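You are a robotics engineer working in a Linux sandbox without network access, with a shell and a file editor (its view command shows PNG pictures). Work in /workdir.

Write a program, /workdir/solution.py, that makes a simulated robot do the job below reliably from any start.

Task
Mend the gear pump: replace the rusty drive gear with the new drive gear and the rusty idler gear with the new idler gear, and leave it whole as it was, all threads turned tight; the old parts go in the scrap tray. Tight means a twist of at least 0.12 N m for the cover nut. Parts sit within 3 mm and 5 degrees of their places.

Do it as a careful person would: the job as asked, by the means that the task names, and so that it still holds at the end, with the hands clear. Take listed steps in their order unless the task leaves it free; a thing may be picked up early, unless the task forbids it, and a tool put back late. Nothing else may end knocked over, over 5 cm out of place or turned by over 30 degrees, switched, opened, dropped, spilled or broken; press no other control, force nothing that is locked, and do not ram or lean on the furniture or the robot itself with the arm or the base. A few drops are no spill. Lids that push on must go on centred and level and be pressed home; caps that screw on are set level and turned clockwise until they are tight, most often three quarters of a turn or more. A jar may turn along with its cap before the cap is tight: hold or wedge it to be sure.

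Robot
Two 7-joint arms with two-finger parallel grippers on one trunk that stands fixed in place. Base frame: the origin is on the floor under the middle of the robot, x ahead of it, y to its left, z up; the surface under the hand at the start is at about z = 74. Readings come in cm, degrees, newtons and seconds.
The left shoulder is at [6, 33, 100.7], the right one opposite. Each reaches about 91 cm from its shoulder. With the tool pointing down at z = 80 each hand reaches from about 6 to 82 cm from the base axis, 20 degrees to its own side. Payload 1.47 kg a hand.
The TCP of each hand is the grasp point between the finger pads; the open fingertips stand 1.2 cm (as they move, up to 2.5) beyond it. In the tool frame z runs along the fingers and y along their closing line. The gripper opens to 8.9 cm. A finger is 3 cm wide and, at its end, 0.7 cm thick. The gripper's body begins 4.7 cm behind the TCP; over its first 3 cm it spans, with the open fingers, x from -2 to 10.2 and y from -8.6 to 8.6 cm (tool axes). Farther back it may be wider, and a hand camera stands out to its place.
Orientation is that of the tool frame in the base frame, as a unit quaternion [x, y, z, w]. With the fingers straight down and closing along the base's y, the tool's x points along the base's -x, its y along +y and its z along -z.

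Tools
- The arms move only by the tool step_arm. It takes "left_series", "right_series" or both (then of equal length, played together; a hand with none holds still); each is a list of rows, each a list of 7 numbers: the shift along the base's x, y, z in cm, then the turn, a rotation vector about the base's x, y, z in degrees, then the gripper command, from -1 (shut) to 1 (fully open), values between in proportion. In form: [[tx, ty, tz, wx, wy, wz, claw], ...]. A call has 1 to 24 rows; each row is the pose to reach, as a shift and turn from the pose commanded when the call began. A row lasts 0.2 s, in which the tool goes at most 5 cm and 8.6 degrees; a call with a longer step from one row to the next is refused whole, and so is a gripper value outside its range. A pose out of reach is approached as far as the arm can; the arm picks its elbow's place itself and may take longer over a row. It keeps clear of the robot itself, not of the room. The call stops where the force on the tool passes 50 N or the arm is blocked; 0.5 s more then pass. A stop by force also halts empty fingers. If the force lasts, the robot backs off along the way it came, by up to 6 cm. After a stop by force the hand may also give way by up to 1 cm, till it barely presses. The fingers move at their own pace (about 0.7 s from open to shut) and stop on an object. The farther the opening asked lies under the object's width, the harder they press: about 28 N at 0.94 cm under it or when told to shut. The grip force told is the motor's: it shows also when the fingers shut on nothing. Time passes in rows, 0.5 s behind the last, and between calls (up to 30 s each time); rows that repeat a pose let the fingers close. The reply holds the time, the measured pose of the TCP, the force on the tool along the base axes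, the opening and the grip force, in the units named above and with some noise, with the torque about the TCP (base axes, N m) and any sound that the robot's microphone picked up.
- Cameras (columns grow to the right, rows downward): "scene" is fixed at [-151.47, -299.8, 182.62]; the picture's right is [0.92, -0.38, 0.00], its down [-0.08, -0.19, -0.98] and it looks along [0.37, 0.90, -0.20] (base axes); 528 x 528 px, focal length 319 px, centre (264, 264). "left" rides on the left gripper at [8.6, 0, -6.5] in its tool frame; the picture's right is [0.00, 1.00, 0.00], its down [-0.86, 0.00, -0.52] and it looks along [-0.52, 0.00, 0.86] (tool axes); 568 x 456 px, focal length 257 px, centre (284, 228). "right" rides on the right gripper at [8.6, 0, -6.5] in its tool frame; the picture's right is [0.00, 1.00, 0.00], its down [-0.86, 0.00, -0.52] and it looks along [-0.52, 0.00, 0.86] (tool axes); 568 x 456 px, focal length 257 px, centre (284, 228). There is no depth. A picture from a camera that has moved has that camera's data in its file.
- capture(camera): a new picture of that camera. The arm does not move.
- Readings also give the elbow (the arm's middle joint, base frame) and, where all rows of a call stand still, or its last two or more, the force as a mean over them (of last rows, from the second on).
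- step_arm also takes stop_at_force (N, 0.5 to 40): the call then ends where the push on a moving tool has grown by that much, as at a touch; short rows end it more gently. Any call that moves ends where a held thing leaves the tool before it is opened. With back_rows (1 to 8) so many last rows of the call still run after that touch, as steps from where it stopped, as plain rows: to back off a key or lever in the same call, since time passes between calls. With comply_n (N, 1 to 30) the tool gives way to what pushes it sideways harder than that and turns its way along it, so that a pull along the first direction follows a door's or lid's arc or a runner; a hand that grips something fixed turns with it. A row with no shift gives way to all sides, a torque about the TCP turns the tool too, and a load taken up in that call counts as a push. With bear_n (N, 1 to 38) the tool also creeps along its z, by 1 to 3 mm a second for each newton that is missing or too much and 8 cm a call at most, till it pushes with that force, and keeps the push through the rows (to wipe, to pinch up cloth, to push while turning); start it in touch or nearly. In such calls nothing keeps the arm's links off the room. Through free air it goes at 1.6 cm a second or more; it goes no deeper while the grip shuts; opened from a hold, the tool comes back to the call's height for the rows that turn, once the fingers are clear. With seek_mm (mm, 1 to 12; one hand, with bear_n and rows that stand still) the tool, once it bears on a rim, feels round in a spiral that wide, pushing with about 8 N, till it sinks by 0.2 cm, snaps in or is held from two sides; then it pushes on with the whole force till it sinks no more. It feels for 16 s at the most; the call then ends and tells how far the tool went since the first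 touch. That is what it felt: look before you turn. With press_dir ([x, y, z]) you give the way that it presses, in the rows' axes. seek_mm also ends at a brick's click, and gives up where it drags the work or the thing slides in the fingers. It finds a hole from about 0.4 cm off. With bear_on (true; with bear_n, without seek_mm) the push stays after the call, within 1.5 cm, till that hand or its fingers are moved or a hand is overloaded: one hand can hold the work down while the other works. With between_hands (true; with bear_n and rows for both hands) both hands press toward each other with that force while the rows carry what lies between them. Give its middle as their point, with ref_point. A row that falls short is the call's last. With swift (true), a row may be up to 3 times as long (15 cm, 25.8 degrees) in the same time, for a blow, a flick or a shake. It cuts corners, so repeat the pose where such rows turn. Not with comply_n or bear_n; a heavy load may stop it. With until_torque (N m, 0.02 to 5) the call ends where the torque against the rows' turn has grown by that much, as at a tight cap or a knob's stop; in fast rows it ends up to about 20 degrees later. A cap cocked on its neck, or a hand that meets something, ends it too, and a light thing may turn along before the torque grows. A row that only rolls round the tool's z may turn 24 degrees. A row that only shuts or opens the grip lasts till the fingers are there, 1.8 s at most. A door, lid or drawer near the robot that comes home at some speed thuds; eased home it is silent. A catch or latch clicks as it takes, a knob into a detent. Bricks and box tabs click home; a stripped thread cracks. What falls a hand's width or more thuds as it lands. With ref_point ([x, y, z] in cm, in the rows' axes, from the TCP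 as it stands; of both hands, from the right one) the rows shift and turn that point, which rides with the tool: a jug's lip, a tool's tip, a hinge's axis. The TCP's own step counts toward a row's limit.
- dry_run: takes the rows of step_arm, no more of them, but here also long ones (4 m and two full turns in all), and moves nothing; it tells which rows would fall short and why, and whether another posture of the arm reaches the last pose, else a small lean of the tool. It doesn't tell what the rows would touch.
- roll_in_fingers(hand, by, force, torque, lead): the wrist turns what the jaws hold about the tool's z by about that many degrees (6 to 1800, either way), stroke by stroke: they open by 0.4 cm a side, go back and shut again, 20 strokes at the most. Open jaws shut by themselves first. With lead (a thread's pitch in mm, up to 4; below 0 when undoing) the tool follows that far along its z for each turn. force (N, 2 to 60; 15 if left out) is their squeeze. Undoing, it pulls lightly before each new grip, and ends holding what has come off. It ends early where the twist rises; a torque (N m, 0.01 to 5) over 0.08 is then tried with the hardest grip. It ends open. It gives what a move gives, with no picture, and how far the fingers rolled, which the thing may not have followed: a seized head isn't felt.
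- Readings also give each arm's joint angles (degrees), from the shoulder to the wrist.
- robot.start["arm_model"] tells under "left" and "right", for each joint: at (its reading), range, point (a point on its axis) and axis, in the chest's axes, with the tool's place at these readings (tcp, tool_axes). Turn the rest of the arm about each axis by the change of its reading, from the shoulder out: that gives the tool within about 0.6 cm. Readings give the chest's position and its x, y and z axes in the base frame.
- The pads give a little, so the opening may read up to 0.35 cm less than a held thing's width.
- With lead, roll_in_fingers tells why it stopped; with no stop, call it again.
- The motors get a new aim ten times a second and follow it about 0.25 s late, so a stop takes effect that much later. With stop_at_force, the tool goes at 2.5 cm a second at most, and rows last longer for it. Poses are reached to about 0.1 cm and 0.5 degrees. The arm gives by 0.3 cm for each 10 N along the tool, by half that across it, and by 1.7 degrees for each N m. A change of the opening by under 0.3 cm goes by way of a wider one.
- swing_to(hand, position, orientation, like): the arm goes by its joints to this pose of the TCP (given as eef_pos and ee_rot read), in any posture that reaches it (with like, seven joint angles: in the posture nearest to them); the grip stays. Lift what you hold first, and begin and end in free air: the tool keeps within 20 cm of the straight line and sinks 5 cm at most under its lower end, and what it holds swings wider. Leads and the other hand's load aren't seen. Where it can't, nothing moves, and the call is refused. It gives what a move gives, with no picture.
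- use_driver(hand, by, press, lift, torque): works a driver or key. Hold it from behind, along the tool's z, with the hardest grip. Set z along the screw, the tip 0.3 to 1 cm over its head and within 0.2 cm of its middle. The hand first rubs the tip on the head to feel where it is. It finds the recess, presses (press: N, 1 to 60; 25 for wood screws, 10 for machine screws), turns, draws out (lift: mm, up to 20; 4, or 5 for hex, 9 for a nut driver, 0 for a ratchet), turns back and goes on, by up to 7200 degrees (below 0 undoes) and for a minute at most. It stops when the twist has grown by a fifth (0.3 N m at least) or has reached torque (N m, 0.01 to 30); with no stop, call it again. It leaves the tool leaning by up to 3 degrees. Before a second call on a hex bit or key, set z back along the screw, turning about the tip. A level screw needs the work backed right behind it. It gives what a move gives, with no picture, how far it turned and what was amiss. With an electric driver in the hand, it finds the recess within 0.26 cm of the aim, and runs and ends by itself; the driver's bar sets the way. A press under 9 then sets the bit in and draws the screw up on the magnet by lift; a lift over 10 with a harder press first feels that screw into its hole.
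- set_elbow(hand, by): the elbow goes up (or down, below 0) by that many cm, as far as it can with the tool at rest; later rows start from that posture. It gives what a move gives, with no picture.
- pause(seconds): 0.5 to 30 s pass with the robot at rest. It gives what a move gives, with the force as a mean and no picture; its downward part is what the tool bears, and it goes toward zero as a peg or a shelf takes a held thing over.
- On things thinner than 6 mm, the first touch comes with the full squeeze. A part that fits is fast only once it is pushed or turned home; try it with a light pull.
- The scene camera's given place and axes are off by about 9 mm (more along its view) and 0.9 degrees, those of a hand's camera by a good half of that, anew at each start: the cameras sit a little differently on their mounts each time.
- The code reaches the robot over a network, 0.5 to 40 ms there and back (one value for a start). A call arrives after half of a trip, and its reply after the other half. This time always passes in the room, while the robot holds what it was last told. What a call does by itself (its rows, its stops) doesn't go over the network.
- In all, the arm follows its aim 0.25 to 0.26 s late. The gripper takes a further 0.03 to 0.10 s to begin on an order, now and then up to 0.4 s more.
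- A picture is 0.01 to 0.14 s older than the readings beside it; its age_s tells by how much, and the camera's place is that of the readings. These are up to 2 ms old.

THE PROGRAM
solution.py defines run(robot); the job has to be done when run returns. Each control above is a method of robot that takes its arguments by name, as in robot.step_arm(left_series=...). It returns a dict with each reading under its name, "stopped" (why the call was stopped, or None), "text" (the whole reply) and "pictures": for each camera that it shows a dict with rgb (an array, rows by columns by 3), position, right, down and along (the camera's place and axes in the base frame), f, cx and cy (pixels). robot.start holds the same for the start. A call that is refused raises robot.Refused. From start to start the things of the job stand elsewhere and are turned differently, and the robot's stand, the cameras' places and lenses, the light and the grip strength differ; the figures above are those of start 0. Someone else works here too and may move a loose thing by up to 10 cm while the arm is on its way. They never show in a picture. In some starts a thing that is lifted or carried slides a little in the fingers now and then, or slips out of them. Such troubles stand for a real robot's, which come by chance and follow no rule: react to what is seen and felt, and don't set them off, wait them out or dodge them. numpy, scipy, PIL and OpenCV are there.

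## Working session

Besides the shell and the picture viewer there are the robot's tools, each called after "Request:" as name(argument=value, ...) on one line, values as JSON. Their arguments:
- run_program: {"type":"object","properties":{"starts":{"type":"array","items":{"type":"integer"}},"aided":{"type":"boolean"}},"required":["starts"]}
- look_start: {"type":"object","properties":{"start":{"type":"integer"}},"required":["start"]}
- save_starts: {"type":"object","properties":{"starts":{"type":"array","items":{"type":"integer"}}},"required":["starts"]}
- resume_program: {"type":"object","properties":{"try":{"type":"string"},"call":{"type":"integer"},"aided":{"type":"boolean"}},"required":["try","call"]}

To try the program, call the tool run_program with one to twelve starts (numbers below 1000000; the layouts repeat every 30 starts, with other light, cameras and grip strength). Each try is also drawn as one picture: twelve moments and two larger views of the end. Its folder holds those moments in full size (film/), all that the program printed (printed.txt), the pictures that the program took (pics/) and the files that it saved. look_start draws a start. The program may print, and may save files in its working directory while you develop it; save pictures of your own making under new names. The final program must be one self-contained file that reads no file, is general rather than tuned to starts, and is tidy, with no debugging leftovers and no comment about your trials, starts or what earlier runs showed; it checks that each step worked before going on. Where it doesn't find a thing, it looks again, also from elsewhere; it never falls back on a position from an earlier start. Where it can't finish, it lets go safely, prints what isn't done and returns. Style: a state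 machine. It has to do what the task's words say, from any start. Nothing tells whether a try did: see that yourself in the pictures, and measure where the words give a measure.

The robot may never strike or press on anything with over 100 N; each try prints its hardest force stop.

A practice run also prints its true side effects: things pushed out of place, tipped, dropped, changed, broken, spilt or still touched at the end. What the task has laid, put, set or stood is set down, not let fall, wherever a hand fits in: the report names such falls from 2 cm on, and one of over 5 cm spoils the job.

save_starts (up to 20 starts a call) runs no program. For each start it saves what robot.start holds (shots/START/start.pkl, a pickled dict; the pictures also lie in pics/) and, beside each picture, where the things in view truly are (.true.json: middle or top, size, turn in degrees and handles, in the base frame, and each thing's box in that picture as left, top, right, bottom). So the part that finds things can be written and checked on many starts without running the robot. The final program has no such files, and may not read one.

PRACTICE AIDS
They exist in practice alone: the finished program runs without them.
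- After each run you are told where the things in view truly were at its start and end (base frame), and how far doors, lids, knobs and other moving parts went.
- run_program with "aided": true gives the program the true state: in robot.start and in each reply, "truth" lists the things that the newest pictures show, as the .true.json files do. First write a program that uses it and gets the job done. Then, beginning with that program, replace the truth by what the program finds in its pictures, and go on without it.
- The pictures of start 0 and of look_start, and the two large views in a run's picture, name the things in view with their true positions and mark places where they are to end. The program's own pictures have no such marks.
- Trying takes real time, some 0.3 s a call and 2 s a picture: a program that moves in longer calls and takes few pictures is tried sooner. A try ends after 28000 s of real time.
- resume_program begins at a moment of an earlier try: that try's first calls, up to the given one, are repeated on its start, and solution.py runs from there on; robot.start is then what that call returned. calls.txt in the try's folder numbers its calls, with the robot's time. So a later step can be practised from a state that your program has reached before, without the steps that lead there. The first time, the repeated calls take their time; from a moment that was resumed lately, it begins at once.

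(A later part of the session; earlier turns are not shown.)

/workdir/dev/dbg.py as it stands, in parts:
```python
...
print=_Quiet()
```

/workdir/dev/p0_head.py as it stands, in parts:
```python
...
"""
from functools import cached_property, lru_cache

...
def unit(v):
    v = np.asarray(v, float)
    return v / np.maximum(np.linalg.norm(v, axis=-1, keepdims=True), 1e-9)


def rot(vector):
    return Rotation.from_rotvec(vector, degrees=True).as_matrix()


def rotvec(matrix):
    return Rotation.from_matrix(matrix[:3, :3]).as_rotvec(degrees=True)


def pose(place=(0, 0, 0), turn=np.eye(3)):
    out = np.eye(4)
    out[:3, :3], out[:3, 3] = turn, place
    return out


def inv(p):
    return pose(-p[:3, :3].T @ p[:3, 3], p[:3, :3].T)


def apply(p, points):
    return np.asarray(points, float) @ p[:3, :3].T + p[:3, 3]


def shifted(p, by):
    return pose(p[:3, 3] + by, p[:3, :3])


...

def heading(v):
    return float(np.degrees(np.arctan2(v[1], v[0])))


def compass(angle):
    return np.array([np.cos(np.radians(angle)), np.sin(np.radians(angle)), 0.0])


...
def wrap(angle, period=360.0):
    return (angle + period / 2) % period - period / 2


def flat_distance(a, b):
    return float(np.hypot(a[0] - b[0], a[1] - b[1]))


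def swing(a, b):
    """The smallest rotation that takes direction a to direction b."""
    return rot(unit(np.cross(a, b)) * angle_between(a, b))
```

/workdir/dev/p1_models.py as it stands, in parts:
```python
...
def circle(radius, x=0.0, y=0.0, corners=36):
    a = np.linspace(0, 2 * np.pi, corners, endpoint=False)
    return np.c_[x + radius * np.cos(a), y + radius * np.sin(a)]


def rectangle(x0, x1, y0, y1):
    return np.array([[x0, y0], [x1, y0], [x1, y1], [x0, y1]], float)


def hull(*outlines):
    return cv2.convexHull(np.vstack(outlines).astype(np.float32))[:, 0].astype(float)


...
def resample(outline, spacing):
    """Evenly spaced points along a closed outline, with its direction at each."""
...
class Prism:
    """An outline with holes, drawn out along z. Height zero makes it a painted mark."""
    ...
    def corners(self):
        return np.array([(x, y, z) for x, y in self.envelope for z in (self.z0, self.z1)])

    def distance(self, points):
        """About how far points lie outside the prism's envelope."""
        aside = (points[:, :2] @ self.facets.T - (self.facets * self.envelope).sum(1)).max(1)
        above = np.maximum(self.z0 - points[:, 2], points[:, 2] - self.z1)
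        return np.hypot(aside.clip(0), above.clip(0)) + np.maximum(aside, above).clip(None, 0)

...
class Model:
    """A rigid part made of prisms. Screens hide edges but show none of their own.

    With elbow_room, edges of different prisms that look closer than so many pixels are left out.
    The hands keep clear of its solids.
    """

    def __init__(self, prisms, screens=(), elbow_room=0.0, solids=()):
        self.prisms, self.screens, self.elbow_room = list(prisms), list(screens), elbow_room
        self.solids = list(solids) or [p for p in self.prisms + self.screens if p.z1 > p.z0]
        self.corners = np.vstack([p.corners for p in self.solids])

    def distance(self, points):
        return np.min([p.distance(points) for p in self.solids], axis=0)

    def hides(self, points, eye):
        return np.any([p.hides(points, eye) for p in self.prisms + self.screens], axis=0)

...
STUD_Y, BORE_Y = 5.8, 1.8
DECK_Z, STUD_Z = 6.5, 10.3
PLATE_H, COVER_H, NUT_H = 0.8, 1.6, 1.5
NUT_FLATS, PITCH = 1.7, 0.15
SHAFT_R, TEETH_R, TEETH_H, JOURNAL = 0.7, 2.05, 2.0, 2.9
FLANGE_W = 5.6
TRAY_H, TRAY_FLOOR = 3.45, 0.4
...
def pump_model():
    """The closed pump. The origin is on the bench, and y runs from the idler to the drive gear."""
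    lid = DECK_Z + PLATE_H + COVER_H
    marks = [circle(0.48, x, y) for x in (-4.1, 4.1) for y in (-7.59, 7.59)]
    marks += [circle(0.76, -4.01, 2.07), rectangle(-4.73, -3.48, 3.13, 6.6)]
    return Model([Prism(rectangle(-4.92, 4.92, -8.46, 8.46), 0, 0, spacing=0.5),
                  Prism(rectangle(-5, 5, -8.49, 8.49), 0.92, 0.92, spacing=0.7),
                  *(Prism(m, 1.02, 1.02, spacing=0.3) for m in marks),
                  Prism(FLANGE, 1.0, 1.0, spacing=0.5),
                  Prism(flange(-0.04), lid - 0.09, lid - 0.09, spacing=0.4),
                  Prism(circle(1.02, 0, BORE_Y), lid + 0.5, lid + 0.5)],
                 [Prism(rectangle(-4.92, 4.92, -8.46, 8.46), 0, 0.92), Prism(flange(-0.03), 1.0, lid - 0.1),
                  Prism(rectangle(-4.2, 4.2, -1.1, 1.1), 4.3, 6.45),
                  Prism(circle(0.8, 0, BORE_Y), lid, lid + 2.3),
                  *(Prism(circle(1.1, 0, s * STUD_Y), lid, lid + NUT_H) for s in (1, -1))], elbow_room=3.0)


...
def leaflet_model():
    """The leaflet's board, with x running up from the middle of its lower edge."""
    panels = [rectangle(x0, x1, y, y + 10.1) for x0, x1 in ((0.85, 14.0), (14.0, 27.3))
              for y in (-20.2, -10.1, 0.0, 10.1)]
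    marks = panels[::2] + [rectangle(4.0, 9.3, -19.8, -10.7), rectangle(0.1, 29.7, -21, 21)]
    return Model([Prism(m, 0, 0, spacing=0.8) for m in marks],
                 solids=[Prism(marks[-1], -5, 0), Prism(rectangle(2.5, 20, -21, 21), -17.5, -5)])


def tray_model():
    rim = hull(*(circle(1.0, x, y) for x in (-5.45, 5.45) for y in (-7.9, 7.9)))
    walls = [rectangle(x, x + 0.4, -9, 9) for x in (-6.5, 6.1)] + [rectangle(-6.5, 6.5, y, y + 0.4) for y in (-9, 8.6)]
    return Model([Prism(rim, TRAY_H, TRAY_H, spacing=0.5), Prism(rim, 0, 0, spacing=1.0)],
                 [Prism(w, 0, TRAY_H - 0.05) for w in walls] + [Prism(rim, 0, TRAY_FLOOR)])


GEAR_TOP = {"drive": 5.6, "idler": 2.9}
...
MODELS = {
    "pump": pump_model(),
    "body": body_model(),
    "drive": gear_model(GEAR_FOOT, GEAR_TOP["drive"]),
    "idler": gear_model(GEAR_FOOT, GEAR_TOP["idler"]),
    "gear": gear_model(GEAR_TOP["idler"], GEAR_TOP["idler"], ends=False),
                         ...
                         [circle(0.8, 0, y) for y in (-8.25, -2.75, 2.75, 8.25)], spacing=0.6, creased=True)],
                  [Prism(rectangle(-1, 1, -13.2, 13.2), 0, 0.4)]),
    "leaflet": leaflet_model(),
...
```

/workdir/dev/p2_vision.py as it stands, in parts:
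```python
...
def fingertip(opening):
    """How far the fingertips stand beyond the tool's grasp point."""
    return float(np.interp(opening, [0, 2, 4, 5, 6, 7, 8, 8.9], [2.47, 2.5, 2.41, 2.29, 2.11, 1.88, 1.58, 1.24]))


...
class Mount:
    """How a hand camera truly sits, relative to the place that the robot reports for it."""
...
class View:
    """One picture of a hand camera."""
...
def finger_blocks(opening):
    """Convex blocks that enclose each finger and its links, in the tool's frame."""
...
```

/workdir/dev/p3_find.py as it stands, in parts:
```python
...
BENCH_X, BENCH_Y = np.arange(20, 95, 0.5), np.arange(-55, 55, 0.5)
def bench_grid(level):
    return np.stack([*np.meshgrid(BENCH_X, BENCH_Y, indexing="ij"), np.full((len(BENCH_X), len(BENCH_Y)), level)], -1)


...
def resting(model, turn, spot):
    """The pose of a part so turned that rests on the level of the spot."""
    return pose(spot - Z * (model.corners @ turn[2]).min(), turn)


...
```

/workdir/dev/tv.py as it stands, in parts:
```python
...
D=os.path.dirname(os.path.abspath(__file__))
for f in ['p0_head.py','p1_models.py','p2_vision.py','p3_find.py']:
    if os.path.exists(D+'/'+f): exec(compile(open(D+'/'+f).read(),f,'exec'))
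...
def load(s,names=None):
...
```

```bash
cd /workdir; python3 - <<'E'
import json,glob,pickle
A={}
for s in range(30):
    T={}
    for f in glob.glob(f'shots/{s}/pics/*.true.json')+glob.glob(f'shots/{s}/*.true.json'):
        d=json.load(open(f))
        for t in (d if isinstance(d,list) else d.get('things',d)):
            T[t['name']]=t
    A[s]=T
    def p(n):
        t=T.get(n); 
        if not t: return '-'
        return '(%.0f,%.0f,t%d,y%d)'%(*t['centre'][:2],t['tilt'],t['yaw'])
    print(s,'cover',p('pump cover'),'drive',p('new drive gear'),'idler',p('new idler gear'),'tray',p('scrap tray'),'leaf',p('leaflet'))
pickle.dump(A,open('dev/layouts.pkl','wb'))
E
grep -h "^put t 88" runs/006_start0/printed.txt | cut -c1-700; cat runs/008_start18/log.txt | cut -c1-200
```

```text
0 cover (51,4,t0,y-90) drive (67,-10,t0,y68) idler (64,9,t0,y-139) tray (40,-22,t0,y-90) leaf -
1 cover (61,18,t0,y-90) drive (75,27,t0,y-117) idler (59,1,t118,y-1) tray (50,-8,t0,y-88) leaf -
2 cover (46,8,t0,y-90) drive (61,-18,t0,y-24) idler (44,-12,t125,y63) tray (34,-18,t0,y-88) leaf -
3 cover (51,8,t0,y-90) drive (60,8,t0,y64) idler (40,12,t0,y115) tray (40,-18,t0,y-90) leaf (80,7,t0,y-96)
4 cover (51,14,t0,y-90) drive (47,26,t0,y28) idler (61,13,t0,y-70) tray (40,-12,t0,y-90) leaf -
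5 cover (51,14,t0,y-90) drive (55,28,t0,y-157) idler (38,4,t0,y83) tray (40,-12,t0,y-90) leaf -
6 cover (46,14,t0,y-90) drive (46,29,t0,y-170) idler (57,5,t0,y-174) tray (35,-12,t0,y-90) leaf (76,9,t0,y-76)
7 cover (56,-2,t0,y-90) drive (61,13,t0,y68) idler (55,-24,t90,y96) tray (44,-28,t0,y-93) leaf -
8 cover (61,8,t0,y-90) drive (70,12,t0,y-150) idler (70,5,t0,y-178) tray (50,-18,t0,y-90) leaf -
9 cover (61,8,t0,y-90) drive (63,-18,t0,y-130) idler (54,1,t0,y-179) tray (50,-18,t0,y-90) leaf -
10 cover (51,8,t0,y-90) drive (49,-22,t64,y-97) idler (43,20,t0,y-162) tray (40,-17,t0,y-91) leaf (77,-4,t0,y-71)
11 cover (56,4,t0,y-90) drive (58,16,t0,y92) idler (68,-21,t0,y141) tray (45,-22,t0,y-90) leaf -
12 cover (56,4,t0,y-90) drive (46,3,t0,y38) idler (68,-3,t0,y-159) tray (45,-22,t0,y-90) leaf -
13 cover (46,4,t0,y-90) drive (53,-4,t0,y124) idler (36,7,t0,y-166) tray (35,-22,t0,y-90) leaf (71,5,t0,y-80)
14 cover (51,8,t0,y-90) drive (66,-17,t0,y58) idler (39,10,t0,y69) tray (40,-18,t0,y-90) leaf -
15 cover (56,8,t0,y-90) drive (69,-2,t0,y-141) idler (54,-16,t125,y-33) tray (44,-18,t0,y-89) leaf -
16 cover (46,4,t0,y-90) drive (57,3,t0,y-122) idler (39,-1,t0,y-135) tray (35,-22,t0,y-90) leaf (74,10,t0,y-92)
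17 cover (61,4,t0,y-90) drive (68,18,t0,y-86) idler (73,5,t0,y104) tray (50,-22,t0,y-90) leaf -
18 cover (51,8,t0,y-90) drive (52,-19,t0,y111) idler (67,-16,t90,y92) tray (40,-18,t0,y-90) leaf (72,15,t0,y-94)
19 cover (56,4,t0,y-90) drive (70,3,t0,y-115) idler (54,-14,t125,y-69) tray (44,-22,t0,y-87) leaf -
20 cover (56,18,t0,y-90) drive (43,16,t0,y-108) idler (69,-5,t0,y41) tray (45,-8,t0,y-90) leaf -
21 cover (51,8,t0,y-90) drive (64,8,t0,y17) idler (64,-9,t0,y-112) tray (40,-18,t0,y-90) leaf (81,13,t0,y-80)
22 cover (51,-2,t0,y-90) drive (41,-9,t0,y-14) idler (49,-25,t126,y-97) tray (39,-27,t0,y-88) leaf -
23 cover (51,8,t0,y-90) drive (71,-8,t0,y-13) idler (68,-21,t125,y156) tray (40,-18,t0,y-90) leaf -
24 cover (51,4,t0,y-90) drive (62,-7,t0,y144) idler (39,2,t0,y78) tray (40,-22,t0,y-90) leaf -
25 cover (51,4,t0,y-90) drive (51,-25,t0,y6) idler (62,6,t0,y10) tray (40,-22,t0,y-90) leaf -
26 cover (56,8,t0,y-90) drive (72,10,t0,y-143) idler (58,-13,t0,y-122) tray (45,-18,t0,y-90) leaf -
27 cover (61,8,t0,y-90) drive (75,-1,t0,y127) idler (74,17,t0,y47) tray (50,-18,t0,y-90) leaf -
28 cover (46,-2,t0,y-90) drive (45,-31,t67,y-99) idler (31,-6,t0,y-63) tray (35,-27,t0,y-91) leaf (67,-10,t0,y-84)
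29 cover (51,8,t0,y-90) drive (52,-7,t0,y-3) idler (65,6,t0,y-45) tray (40,-18,t0,y-90) leaf -
put t 88.5 [52.38, 22.04, 76.76] err [ 0.38  0.04 -0.74] [0.2 0.2 0. ] F [0.2, 0.9, 0.4] T [0.03, -0.04, -0.02] op 1.7 27.9 j7 -97.4 stop stopped in row 8 (left hand): the force on the tool changed by as much as was asked; the commanded pose now lies on the row's line, as far along as the tool got stopped in row 8 (left hand): the force on the tool changed by as much as was asked; the commanded pose now lies on the row's line, as far along as the tool got
 t2.1 rt1 r [ 41.86 -48.06 105.09] yaw -40.0 lean [ 0.4 -0.2] F [0.4 0.4 0.7] T [ 0.   -0.02  0.  ] op 8.87 0.1 j [  53  -40  -56  119  -32   87 -134] 
L0 t3.9 rt2 l [51.1   8.46 93.04] yaw 10.0 lean [0.3 0.1] F [0.2 0.  0.2] T [ 0.06  0.01 -0.02] op 8.88 0.1 j [  47   11  -20  110    4   60 -144] 
L1 t5.3 rt4 l [50.95  8.57 92.94] yaw 95.2 lean [ 0.1 -0.1] F [-0.2  0.4  0.7] T [-0.01  0.03  0.  ] op 8.88 0.1 j [ 56  11 -29 111   6  59 -61] 
L2 t6.7 rt6 l [50.95  8.49 93.  ] yaw 180.2 lean [0.1 0. ] F [-0.1  0.5 -0.2] T [0.   0.04 0.02] op 8.88 0.0 j [ 60  12 -34 111   8  60  23] 
L3 t8.0 rt8 l [50.94  8.45 93.08] yaw 254.9 lean [0. 0.] F [-0.6  0.1  0.7] T [0.02 0.01 0.01] op 8.88 0.0 j [ 69  13 -44 111  11  60  96] 
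L4 t11.4 rt11 l [51.09  0.5  90.95] yaw 149.4 lean [20.2  0.1] F [ 0.4 -0.7  0.5] T [-0.02 -0.01 -0.01] op 8.88 0.1 j [ 60  32 -25  85  -3  78   8] 
L5 t15.2 rt15 l [41.94  8.55 91.01] yaw 30.4 lean [  0.  -25.1] F [ 0.  -1.   0.2] T [-0.01  0.01  0.  ] op 8.88 0.1 j [ 58 -13 -20 146 -40  32 -80] 
 t17.7 rt18 l [ 41.99  48.01 104.96] yaw 39.9 lean [-0.5  0.4] F [-0.2 -1.3  0.5] T [0.07 0.02 0.01] op 8.88 0.0 j [  50  -36  -55  119  -29   85 -136] 
R0 t20.2 rt20 r [51.12 -6.56 96.05] yaw -14.9 lean [-0.1  0.2] F [ 0.2 -0.4 -0.1] T [0.1  0.06 0.01] op 8.87 0.1 j [  82   18  -58  104   17   67 -147] 
R1 t21.6 rt22 r [50.92  7.32 92.92] yaw -15.1 lean [-0.1  0.2] F [-0.6 -0.1 -0.1] T [ 0.05  0.05 -0.01] op 8.87 0.0 j [  77   37  -48   84   28   72 -140] 
R2 t24.5 rt25 r [50.99  7.73 93.02] yaw -94.9 lean [-0.3 -0.1] F [-0.4 -0.6 -0.6] T [ 0.   -0.02  0.01] op 8.87 0.1 j [ 83  43 -60  82  38  76 -64] 
R3 t27.0 rt28 r [50.96  7.48 92.97] yaw -170.1 lean [-0.2 -0. ] F [ 0.4 -0.6 -0.3] T [ 0.02  0.   -0.01] op 8.87 0.1 j [ 88  51 -72  82  49  81   6] 
R4 t31.4 rt31 r [43.07 -1.56 91.02] yaw -29.8 lean [ 17.8 -17.6] F [-0.2 -0.1  0.4] T [0.03 0.02 0.  ] op 8.87 0.0 j [ 154   12 -112  141   34   21 -136] 
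drive0 t33.7 rt33 r [ 52.04 -18.6   88.93] yaw -20.0 lean [-0.2 -0.1] F [ 0.5  0.4 -0.1] T [0.01 0.   0.02] op 8.87 0.1 j [ 140  -15 -120  121  -16   53 -130] 
drive1 t37.2 rt36 r [ 52.57 -19.06  89.08] yaw -100.1 lean [-0.2  0. ] F [0.8 0.4 0.1] T [ 0.   -0.02 -0.03] op 8.87 0.0 j [ 150  -12 -131  120  -12   52  -55] 
drive2 t40.0 rt39 r [ 52.38 -18.95  89.04] yaw -180.1 lean [ 0.2 -0.3] F [-0.1  1.1 -0.2] T [-0.01 -0.02 -0.06] op 8.87 0.1 j [ 152  -11 -133  121  -10   52   24] 
idler0 t44.7 rt43 r [ 67.01 -16.09  88.98] yaw -19.6 lean [ 0.3 -0.1] F [-0.4 -0.2  0. ] T [ 0.01  0.01 -0.01] op 8.87 0.1 j [ 157  -54 -117   77  -47   77 -121] 
idler1 t46.1 rt45 r [ 67.04 -16.14  88.95] yaw -100.2 lean [0.1 0.1] F [-0.6 -0.4  0. ] T [ 0.02 -0.03 -0.01] op 8.87 0.1 j [ 162  -47 -130   78  -36   72  -45] 
```

```bash
cd /workdir/dev && python3 - <<'E'
import re
s=open('p0_head.py').read()
s=s.replace("from functools import cached_property, lru_cache","from collections import namedtuple\nfrom functools import cached_property, lru_cache")
s=s.replace('''def heading(v):''','''def spun(p, angle):
    """Turn a pose about its own z axis."""
    return p @ pose(turn=rot(Z * angle))


def heading(v):''')
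open('p0_head.py','w').write(s)

s=open('p1_models.py').read()
s=s.replace('''    The hands keep clear of its solids.
    """

    def __init__(self, prisms, screens=(), elbow_room=0.0, solids=()):
        self.prisms, self.screens, self.elbow_room = list(prisms), list(screens), elbow_room
''','''    The hands keep clear of its solids, by an extra margin where its pose is only roughly known.
    """

    def __init__(self, prisms, screens=(), elbow_room=0.0, solids=(), margin=0.0):
        self.prisms, self.screens, self.elbow_room, self.margin = list(prisms), list(screens), elbow_room, margin
''')
s=s.replace('''    def distance(self, points):
        return np.min([p.distance(points) for p in self.solids], axis=0)
''','''    def gap(self, points, limit):
        """How near the points come to the part, if that is less than the limit."""
        reach = limit + self.margin
        near = points[((points > self.corners.min(0) - reach) & (points < self.corners.max(0) + reach)).all(1)]
        return min([reach] + [p.distance(near).min() for p in self.solids if len(near)]) - self.margin
''')
s=s.replace("Prism(rectangle(2.5, 20, -21, 21), -17.5, -5)])","Prism(rectangle(2.5, 20, -21, 21), -17.5, -5)], margin=0.8)")
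s=s.replace("+ [Prism(rim, 0, TRAY_FLOOR)])","+ [Prism(rim, 0, TRAY_FLOOR)], margin=0.1)")
s=s.replace("[Prism(rectangle(-1, 1, -13.2, 13.2), 0, 0.4)]),","[Prism(rectangle(-1, 1, -13.2, 13.2), 0, 0.4)], margin=0.1),")
s=s.replace("PLATE_H, COVER_H, NUT_H = 0.8, 1.6, 1.5\n","PLATE_H, COVER_H, NUT_H = 0.8, 1.6, 1.5\nLID_Z = DECK_Z + PLATE_H + COVER_H\n")
s=s.replace("    lid = DECK_Z + PLATE_H + COVER_H\n","")
s=re.sub(r'\blid\b','LID_Z',s)
open('p1_models.py','w').write(s)
E
cat > p4_hand.py <<'E'

# ------------------------------------------------------------------- motion

DOWN = np.diag([-1.0, 1.0, -1.0])
FULL_OPENING = 8.9
ARM_LENGTH, WRIST_BACK, WRIST_ASIDE = 64.8, 24.7, 7.6
TWIST_LIMIT = 150.0
ROW_SHIFT, ROW_TURN, ROW_ROLL = 4.5, 8.0, 23.0


class Trouble(Exception):
    """A step did not work out; the state machine looks again and decides what to do."""


def leaning(toward, angle):
    """The rotation vector that points the fingers so many degrees toward a level direction."""
    return np.cross(unit([toward[0], toward[1], 0.0]), Z) * angle


def backed(tool, distance):
    return shifted(tool, -distance * tool[:3, 2])


def lifted(p, height):
    return shifted(p, Z * height)


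def shares(count):
    """The ends of so many equal steps from 0 to 1."""
    count = max(1, int(np.ceil(count - 1e-6)))
    return np.arange(1, count + 1) / count


@lru_cache(maxsize=None)
def hand_points(opening):
    """Points all over the fingers, the gripper's body, its camera and the wrist, in the tool's frame."""
    mix = shares(4)[:, None, None, None]
    fingers = [(block[:, None] * mix + block[None] * (1 - mix)).reshape(-1, 3) for block in finger_blocks(opening)]
    span = 6.3 + 0.26 * opening
    body = np.mgrid[-2:2:3j, -span:span:11j, -7.7:-4.7:2j].reshape(3, -1).T
    camera = np.mgrid[3:10.4:6j, -2.6:2.6:4j, -10:-4.7:3j].reshape(3, -1).T
    plug = np.mgrid[-5.6:-3:2j, -1.9:1.9:3j, -11.5:-7.8:2j].reshape(3, -1).T
    wrist = np.array([(x, y, z) for x, y in circle(4.8, corners=16) for z in np.arange(-9, -27, -2.5)])
    points = np.vstack([*fingers, body, camera, plug, wrist])
    return points[np.unique(np.round(points / 0.45), axis=0, return_index=True)[1]]


class Hand:
    """One arm with its gripper and camera.

    Its twist is the roll of the tool from the middle of the wrist's range, where the camera
    points away from the shoulder.
    """

    def __init__(self, robot, side, readings):
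        self.robot, self.side, self.readings = robot, side, readings
        self.sign = 1 if side == "left" else -1
        self.shoulder = np.array([6.0, 33.0 * self.sign, 0.0]) + readings["chest position"]
        self.mount = Mount()
        self.aim, self.asked, self.settled = self.tool, self.opening, True
        self.part, self.grip, self.parked = None, None, False

    def read(self, name):
        return np.array(self.readings[f"{self.side}_{name}"], float)

    @property
    def tool(self):
        return pose(self.read("eef_pos"), Rotation.from_quat(self.read("ee_rot")).as_matrix())

    @property
    def opening(self):
        return float(self.read("opening"))

    @property
    def force(self):
        """The force on the tool, as a mean where the last call gave one."""
        return self.read("mean force" if f"{self.side}_mean force" in self.readings else "contact_force")

    def note(self, reply):
        self.readings.clear()
        self.readings.update(reply)

    def check_load(self):
        if self.part and self.opening < self.grip.width - 0.6:
            part, self.part = self.part, None
            part.pose, part.where = self.tool @ part.pose, "lost"
            raise Trouble(f"the {part.name} slipped out of the fingers")

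    def rest(self):
        if not self.settled:
            self.note(self.robot.pause(seconds=0.5))
            self.settled = True
            self.check_load()

    def look(self):
        self.rest()
        return View(self.robot.capture(camera=self.side)["pictures"][self.side], self.mount, self.opening)

    def shape(self, opening):
        """Points on the hand and on what it holds, in the tool's frame."""
        if self.part:
            return np.vstack([hand_points(self.grip.width), apply(self.part.pose, self.part.model.corners)])
        return hand_points(round(opening, 1))

    def posed(self, place, twist, lean=(0, 0, 0)):
        """The tool at a place with a twist, leaning from straight down by a level rotation vector."""
        return pose(place, rot(lean) @ rot(Z * (heading(place - self.shoulder) + 180 + twist)) @ DOWN)

    def twist_and_lean(self, tool):
        lean = swing(-Z, tool[:3, 2])
        yaw = heading((lean.T @ tool[:3, :3] @ DOWN)[:, 0])
        return wrap(yaw - 180 - heading(tool[:3, 3] - self.shoulder)), rotvec(lean)

    def spare_reach(self, tool):
        """How much farther the arm could stretch at this pose."""
        axis, out = tool[:3, 2], tool[:3, 3] - WRIST_BACK * tool[:3, 2] - self.shoulder
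        return ARM_LENGTH - np.linalg.norm(out - WRIST_ASIDE * unit(out - (out @ axis) * axis))

    def strain(self, *tools):
        """How awkward it is to go from here to these poses; infinite if they are out of reach."""
        twist, lean = self.twist_and_lean(tools[0])
        spare = min(self.spare_reach(tool) for tool in tools)
        if abs(twist) > TWIST_LIMIT or spare < 0.5 or np.linalg.norm(lean) > 66:
            return np.inf
        turn = abs(twist - self.twist_and_lean(self.aim)[0])
        return turn / 300 + (twist / 200) ** 2 + np.linalg.norm(lean) / 60 + 0.4 * max(0, 4 - spare)

    def path(self, *stations):
        """Poses a row apart along straight lines between stations, with the wrist within its range."""
        poses = []
        for start, goal in zip(stations, stations[1:]):
            (twist, lean0), (twist1, lean1) = self.twist_and_lean(start), self.twist_and_lean(goal)
            turn, shift = twist1 - twist, goal[:3, 3] - start[:3, 3]
            if np.linalg.norm(rotvec(goal @ inv(start))) < 20:
                turn = wrap(turn)

            def at(share, rolled):
                return self.posed(start[:3, 3] + shift * share, twist + rolled, lean0 + (lean1 - lean0) * share)

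            for count in range(len(shares(np.linalg.norm(shift) / ROW_SHIFT)), 99):
                gliding = np.clip(turn, -4.0 * count, 4.0 * count)
                leg = [at(f, gliding * f) for f in (0, *shares(count))]
                if all(np.linalg.norm(rotvec(b @ inv(a))) < ROW_TURN for a, b in zip(leg, leg[1:])):
                    break
            roll, middle = turn - gliding, count // 2
            rolling = [spun(leg[middle], -roll * f) for f in shares(abs(roll) / ROW_ROLL) if roll]
            poses += leg[1:middle + 1] + rolling + [spun(p, -roll) for p in leg[middle + 1:]]
        return poses

    def rows(self, poses, openings=None):
        rows, turn = [], np.zeros(3)
        for p, opening in zip(poses, openings or [self.asked] * len(poses)):
            short = rotvec(p @ inv(self.aim))
            turn = min(short, short - 360 * unit(short), key=lambda t: np.linalg.norm(t - turn))
            claw = np.clip(2 * opening / FULL_OPENING - 1, -1, 1)
            rows.append([float(v) for v in (*(p[:3, 3] - self.aim[:3, 3]), *turn, claw)])
        return rows

    def miss(self, goal):
        return np.linalg.norm(goal[:3, 3] - self.tool[:3, 3]), np.linalg.norm(rotvec(goal @ inv(self.tool)))

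    def send(self, poses, openings=None, **options):
        """Play up to 24 poses as rows; returns why the call was stopped, or None."""
        reply = self.robot.step_arm(**{f"{self.side}_series": self.rows(poses, openings)}, **options)
        self.note(reply)
        self.asked = openings[-1] if openings else self.asked
        off, askew = self.miss(poses[-1])
        astray = reply["stopped"] or off > 0.7 or askew > 3
        self.aim = self.tool if astray else poses[-1]
        self.settled = len(poses) > 2 and all(np.allclose(p, poses[-1]) for p in poses[-3:]) and not astray
        self.parked = False
        self.check_load()
        return reply["stopped"]

    def can_follow(self, poses):
        sparse = poses[::-1][::1 + len(poses) // 24][::-1]
        return "every row is in reach" in self.robot.dry_run(**{f"{self.side}_series": self.rows(sparse)})

    def move(self, *stations, opening=None, settle=False):
        """Go along straight lines through free air."""
        self.asked = self.asked if opening is None else opening
        poses = self.path(self.aim, *stations) + [stations[-1]] * (2 * settle)
        while poses:
            batch, poses = poses[:24], poses[24:]
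            stopped = self.send(batch)
            off, askew = self.miss(batch[-1])
            if stopped or off > 0.9 or askew > 4:
                raise Trouble(f"the {self.side} hand fell {off:.1f} cm and {askew:.0f} degrees short ({stopped})")

    def creep(self, goal, back=Z, stages=(0.8, 0.4, 0.0)):
        """Close in on a pose by stages, each of which makes up for what the last one missed."""
        for distance in stages:
            self.aim = self.tool
            self.move(shifted(goal, back * distance))

    def untangle(self, goal):
        """Go to a pose high in free air by the joints, into the plain elbow-up posture."""
        like = [-self.sign * heading(goal[:3, 3] - self.shoulder), 15, 0, 100, 0, 70,
                self.sign * self.twist_and_lean(goal)[0]]
        try:
            self.note(self.robot.swing_to(hand=self.side, position=goal[:3, 3].tolist(), like=[float(j) for j in like],
                                          orientation=Rotation.from_matrix(goal[:3, :3]).as_quat().tolist()))
        except self.robot.Refused:
            return self.move(goal)
        self.aim, self.settled, self.parked = self.tool, False, False
        self.rest()
        self.aim = self.tool

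    def feel(self, shift, force, pace=0.3):
        """Go slowly by a shift, pace cm a row; returns whether something was touched on the way."""
        poses = [shifted(self.aim, np.multiply(shift, f)) for f in shares(np.linalg.norm(shift) / pace)]
        return any(self.send(poses[k:k + 24], stop_at_force=force) for k in range(0, len(poses), 24))

    def set_fingers(self, opening):
        self.send([self.aim] * 2, [opening] * 2)

    def take(self, part, grip, lying):
        """Shut the fingers on a part that lies at a pose."""
        self.set_fingers(0.0)
        if abs(self.opening - grip.width) > 0.35:
            found = self.opening
            self.set_fingers(grip.clear)
            raise Trouble(f"the fingers shut to {found:.1f} cm on the {part.name}, not to {grip.width:.1f}")
        held = inv(self.tool) @ lying
        held[:3, 3] -= Y * apply(held, grip.pinch)[1]
        self.part, self.grip, part.pose, part.where = part, grip, held, "hand"

    def release(self, where):
        part, self.part = self.part, None
        part.pose, part.where = self.tool @ part.pose, where
        self.set_fingers(self.grip.clear)
E
cat > p5_scene.py <<'E'

# ---------------------------------------------------------------- the scene

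Grip = namedtuple("Grip", "tool pinch width clear cost mounts")


def make_grip(height, yaw, lean, width, depth, clear, cost=0.0, mounts=True):
    """A grip in a part's frame: the fingertips reach by depth past a point on the part's axis."""
    tool = backed(pose(Z * height, rot(Z * yaw) @ rot(Y * lean) @ DOWN), fingertip(width) - depth)
    return Grip(tool, Z * height, width, clear, cost, mounts)


@lru_cache(maxsize=None)
def grips(kind):
    """The ways to hold a part. Those that don't let it be mounted call for a hand-over."""
    if kind == "nut":
        return [make_grip(0.35, yaw, 0, NUT_FLATS, 0, 3.0) for yaw in range(0, 360, 60)]
    if kind in ("plate", "cover"):
        return [make_grip(0.17, yaw, 0, FLANGE_W, 0, 7.2) for yaw in (90, 270)]
    floor = TEETH_H / 2 + (0.5 if kind == "drive" else 0.3)
    by_top = [make_grip(floor + np.abs(compass(lean)) @ (0.8, 1.2, 0), yaw, lean, 2 * SHAFT_R, 0.8, 3.0, abs(lean) / 20)
              for yaw in range(0, 360, 15) for lean in range(-45, 46, 15)]
    across = [make_grip(height, yaw, side * lean, width, depth, width + 1.6, cost + abs(lean - 90) / 40, False)
              for height, width, depth, cost in ((-0.4, 4.0, 1.2, 6.0), (-2.8, 2 * SHAFT_R, 0.9, 7.5))
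              for yaw in range(15, 360, 30) for lean in (70, 80, 90, 100) for side in (1, -1)]
    return by_top + across


class Part:
    """A loose part. Its pose is in the base frame, or in the tool's frame while a hand holds it.

    It is in one of these: pump, stud (a nut not yet tight), bench, tray, hand or lost.
    """

    def __init__(self, name, kind, seat, fitted=True):
        self.name, self.kind, self.model, self.seat = name, kind, MODELS[kind], seat
        self.pose, self.where = (seat, "pump") if fitted else (None, "lost")
        self.is_gear = kind in GEAR_TOP


class Scene:
    """What is known of the bench and the things on it."""
    NEAR = 2.0

    def __init__(self):
        self.level = 74.0
        self.pump, self.fixtures, self.parts, self.bare = None, {}, [], None

    def set_pump(self, pump):
        """Lay out the parts of the closed pump, and the two new gears that are yet to be found."""
        self.pump, self.level = pump, pump[2, 3]
        self.nuts = [Part("cover nut", "nut", pump @ pose((0, y, LID_Z))) for y in (STUD_Y, -STUD_Y)]
        self.cover = Part("pump cover", "cover", pump @ pose(Z * (DECK_Z + PLATE_H)))
        self.plate = Part("wear plate", "plate", pump @ pose(Z * DECK_Z))
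        seats = {"drive": pump @ pose((0, BORE_Y, DECK_Z - TEETH_H / 2)),
                 "idler": pump @ pose((0, -BORE_Y, DECK_Z - TEETH_H / 2), rot(Z * 15))}
        self.rusty = [Part(f"rusty {kind} gear", kind, seat) for kind, seat in seats.items()]
        self.new = [Part(f"new {kind} gear", kind, seat, fitted=False) for kind, seat in seats.items()]
        self.parts = [*self.nuts, self.cover, self.plate, *self.rusty, *self.new]

    def things(self, without=None):
        """The model and pose of all that stands on the bench."""
        return ([(MODELS["body"], self.pump)] * (self.pump is not None)
                + [(MODELS[name], where) for name, where in self.fixtures.items()]
                + [(p.model, p.pose) for p in self.parts if p is not without and p.where not in ("hand", "lost")])

    def gaps(self, shape, tools):
        """How near a shape comes to the bench and to each thing, over some poses of the tool."""
        points = np.vstack([apply(tool, shape) for tool in tools])
        return np.array([min(points[:, 2].min() - self.level, self.NEAR)]
                        + [model.gap(apply(inv(where), points), self.NEAR) for model, where in self.things()])

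    def crowding(self, shape, tools):
        """A cost for coming near things; infinite for touching one."""
        gaps = self.gaps(shape, tools)
        return np.inf if gaps.min() < 0.08 else (0.5 / (gaps + 0.25) - 0.5 / (self.NEAR + 0.25)).sum()

    def rise_to_cruise(self, shape, tool):
        """How far the tool has to go up to be over all that stands on the bench, but for the leaflet."""
        return max(0.0, self.level + CRUISE_Z - apply(tool, shape)[:, 2].min())

    def free_places(self, part, shoulder):
        """Upright poses for a part on bare bench within easy reach, each with a cost."""
        grid = bench_grid(self.level)[::4, ::4][self.bare[::4, ::4] > 3]
        outline = hull(part.model.corners[:, :2])
        rim = np.c_[resample(outline, 1.0)[0], np.zeros(len(resample(outline, 1.0)[0]))]
        places = []
        for spot in grid:
            reach = flat_distance(spot, shoulder)
            if not 30 < reach < 62 or flat_distance(spot, self.pump[:3, 3]) > 32:
                continue
            for yaw in range(0, 360, 45 if part.kind in ("plate", "cover") else 360):
                place = resting(part.model, rot(Z * yaw), spot)
                points = apply(place, rim)
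                cells = np.rint((points[:, :2] - (BENCH_X[0], BENCH_Y[0])) / 0.5).astype(int)
                room = self.bare[tuple(cells.clip(0, np.array(self.bare.shape) - 1).T)].min()
                for other in self.parts:
                    if other.where == "bench":
                        room = min(room, other.model.gap(apply(inv(other.pose), points), 9) - 2 * other.is_gear)
                if room > 2.5:
                    places.append((flat_distance(spot, self.pump[:3, 3]) / 8 - min(room, 6) + max(0, reach - 55) / 4, place))
        return sorted(places, key=lambda p: p[0])


CRUISE_Z = 13.5
E
```

```text
(no output)
```

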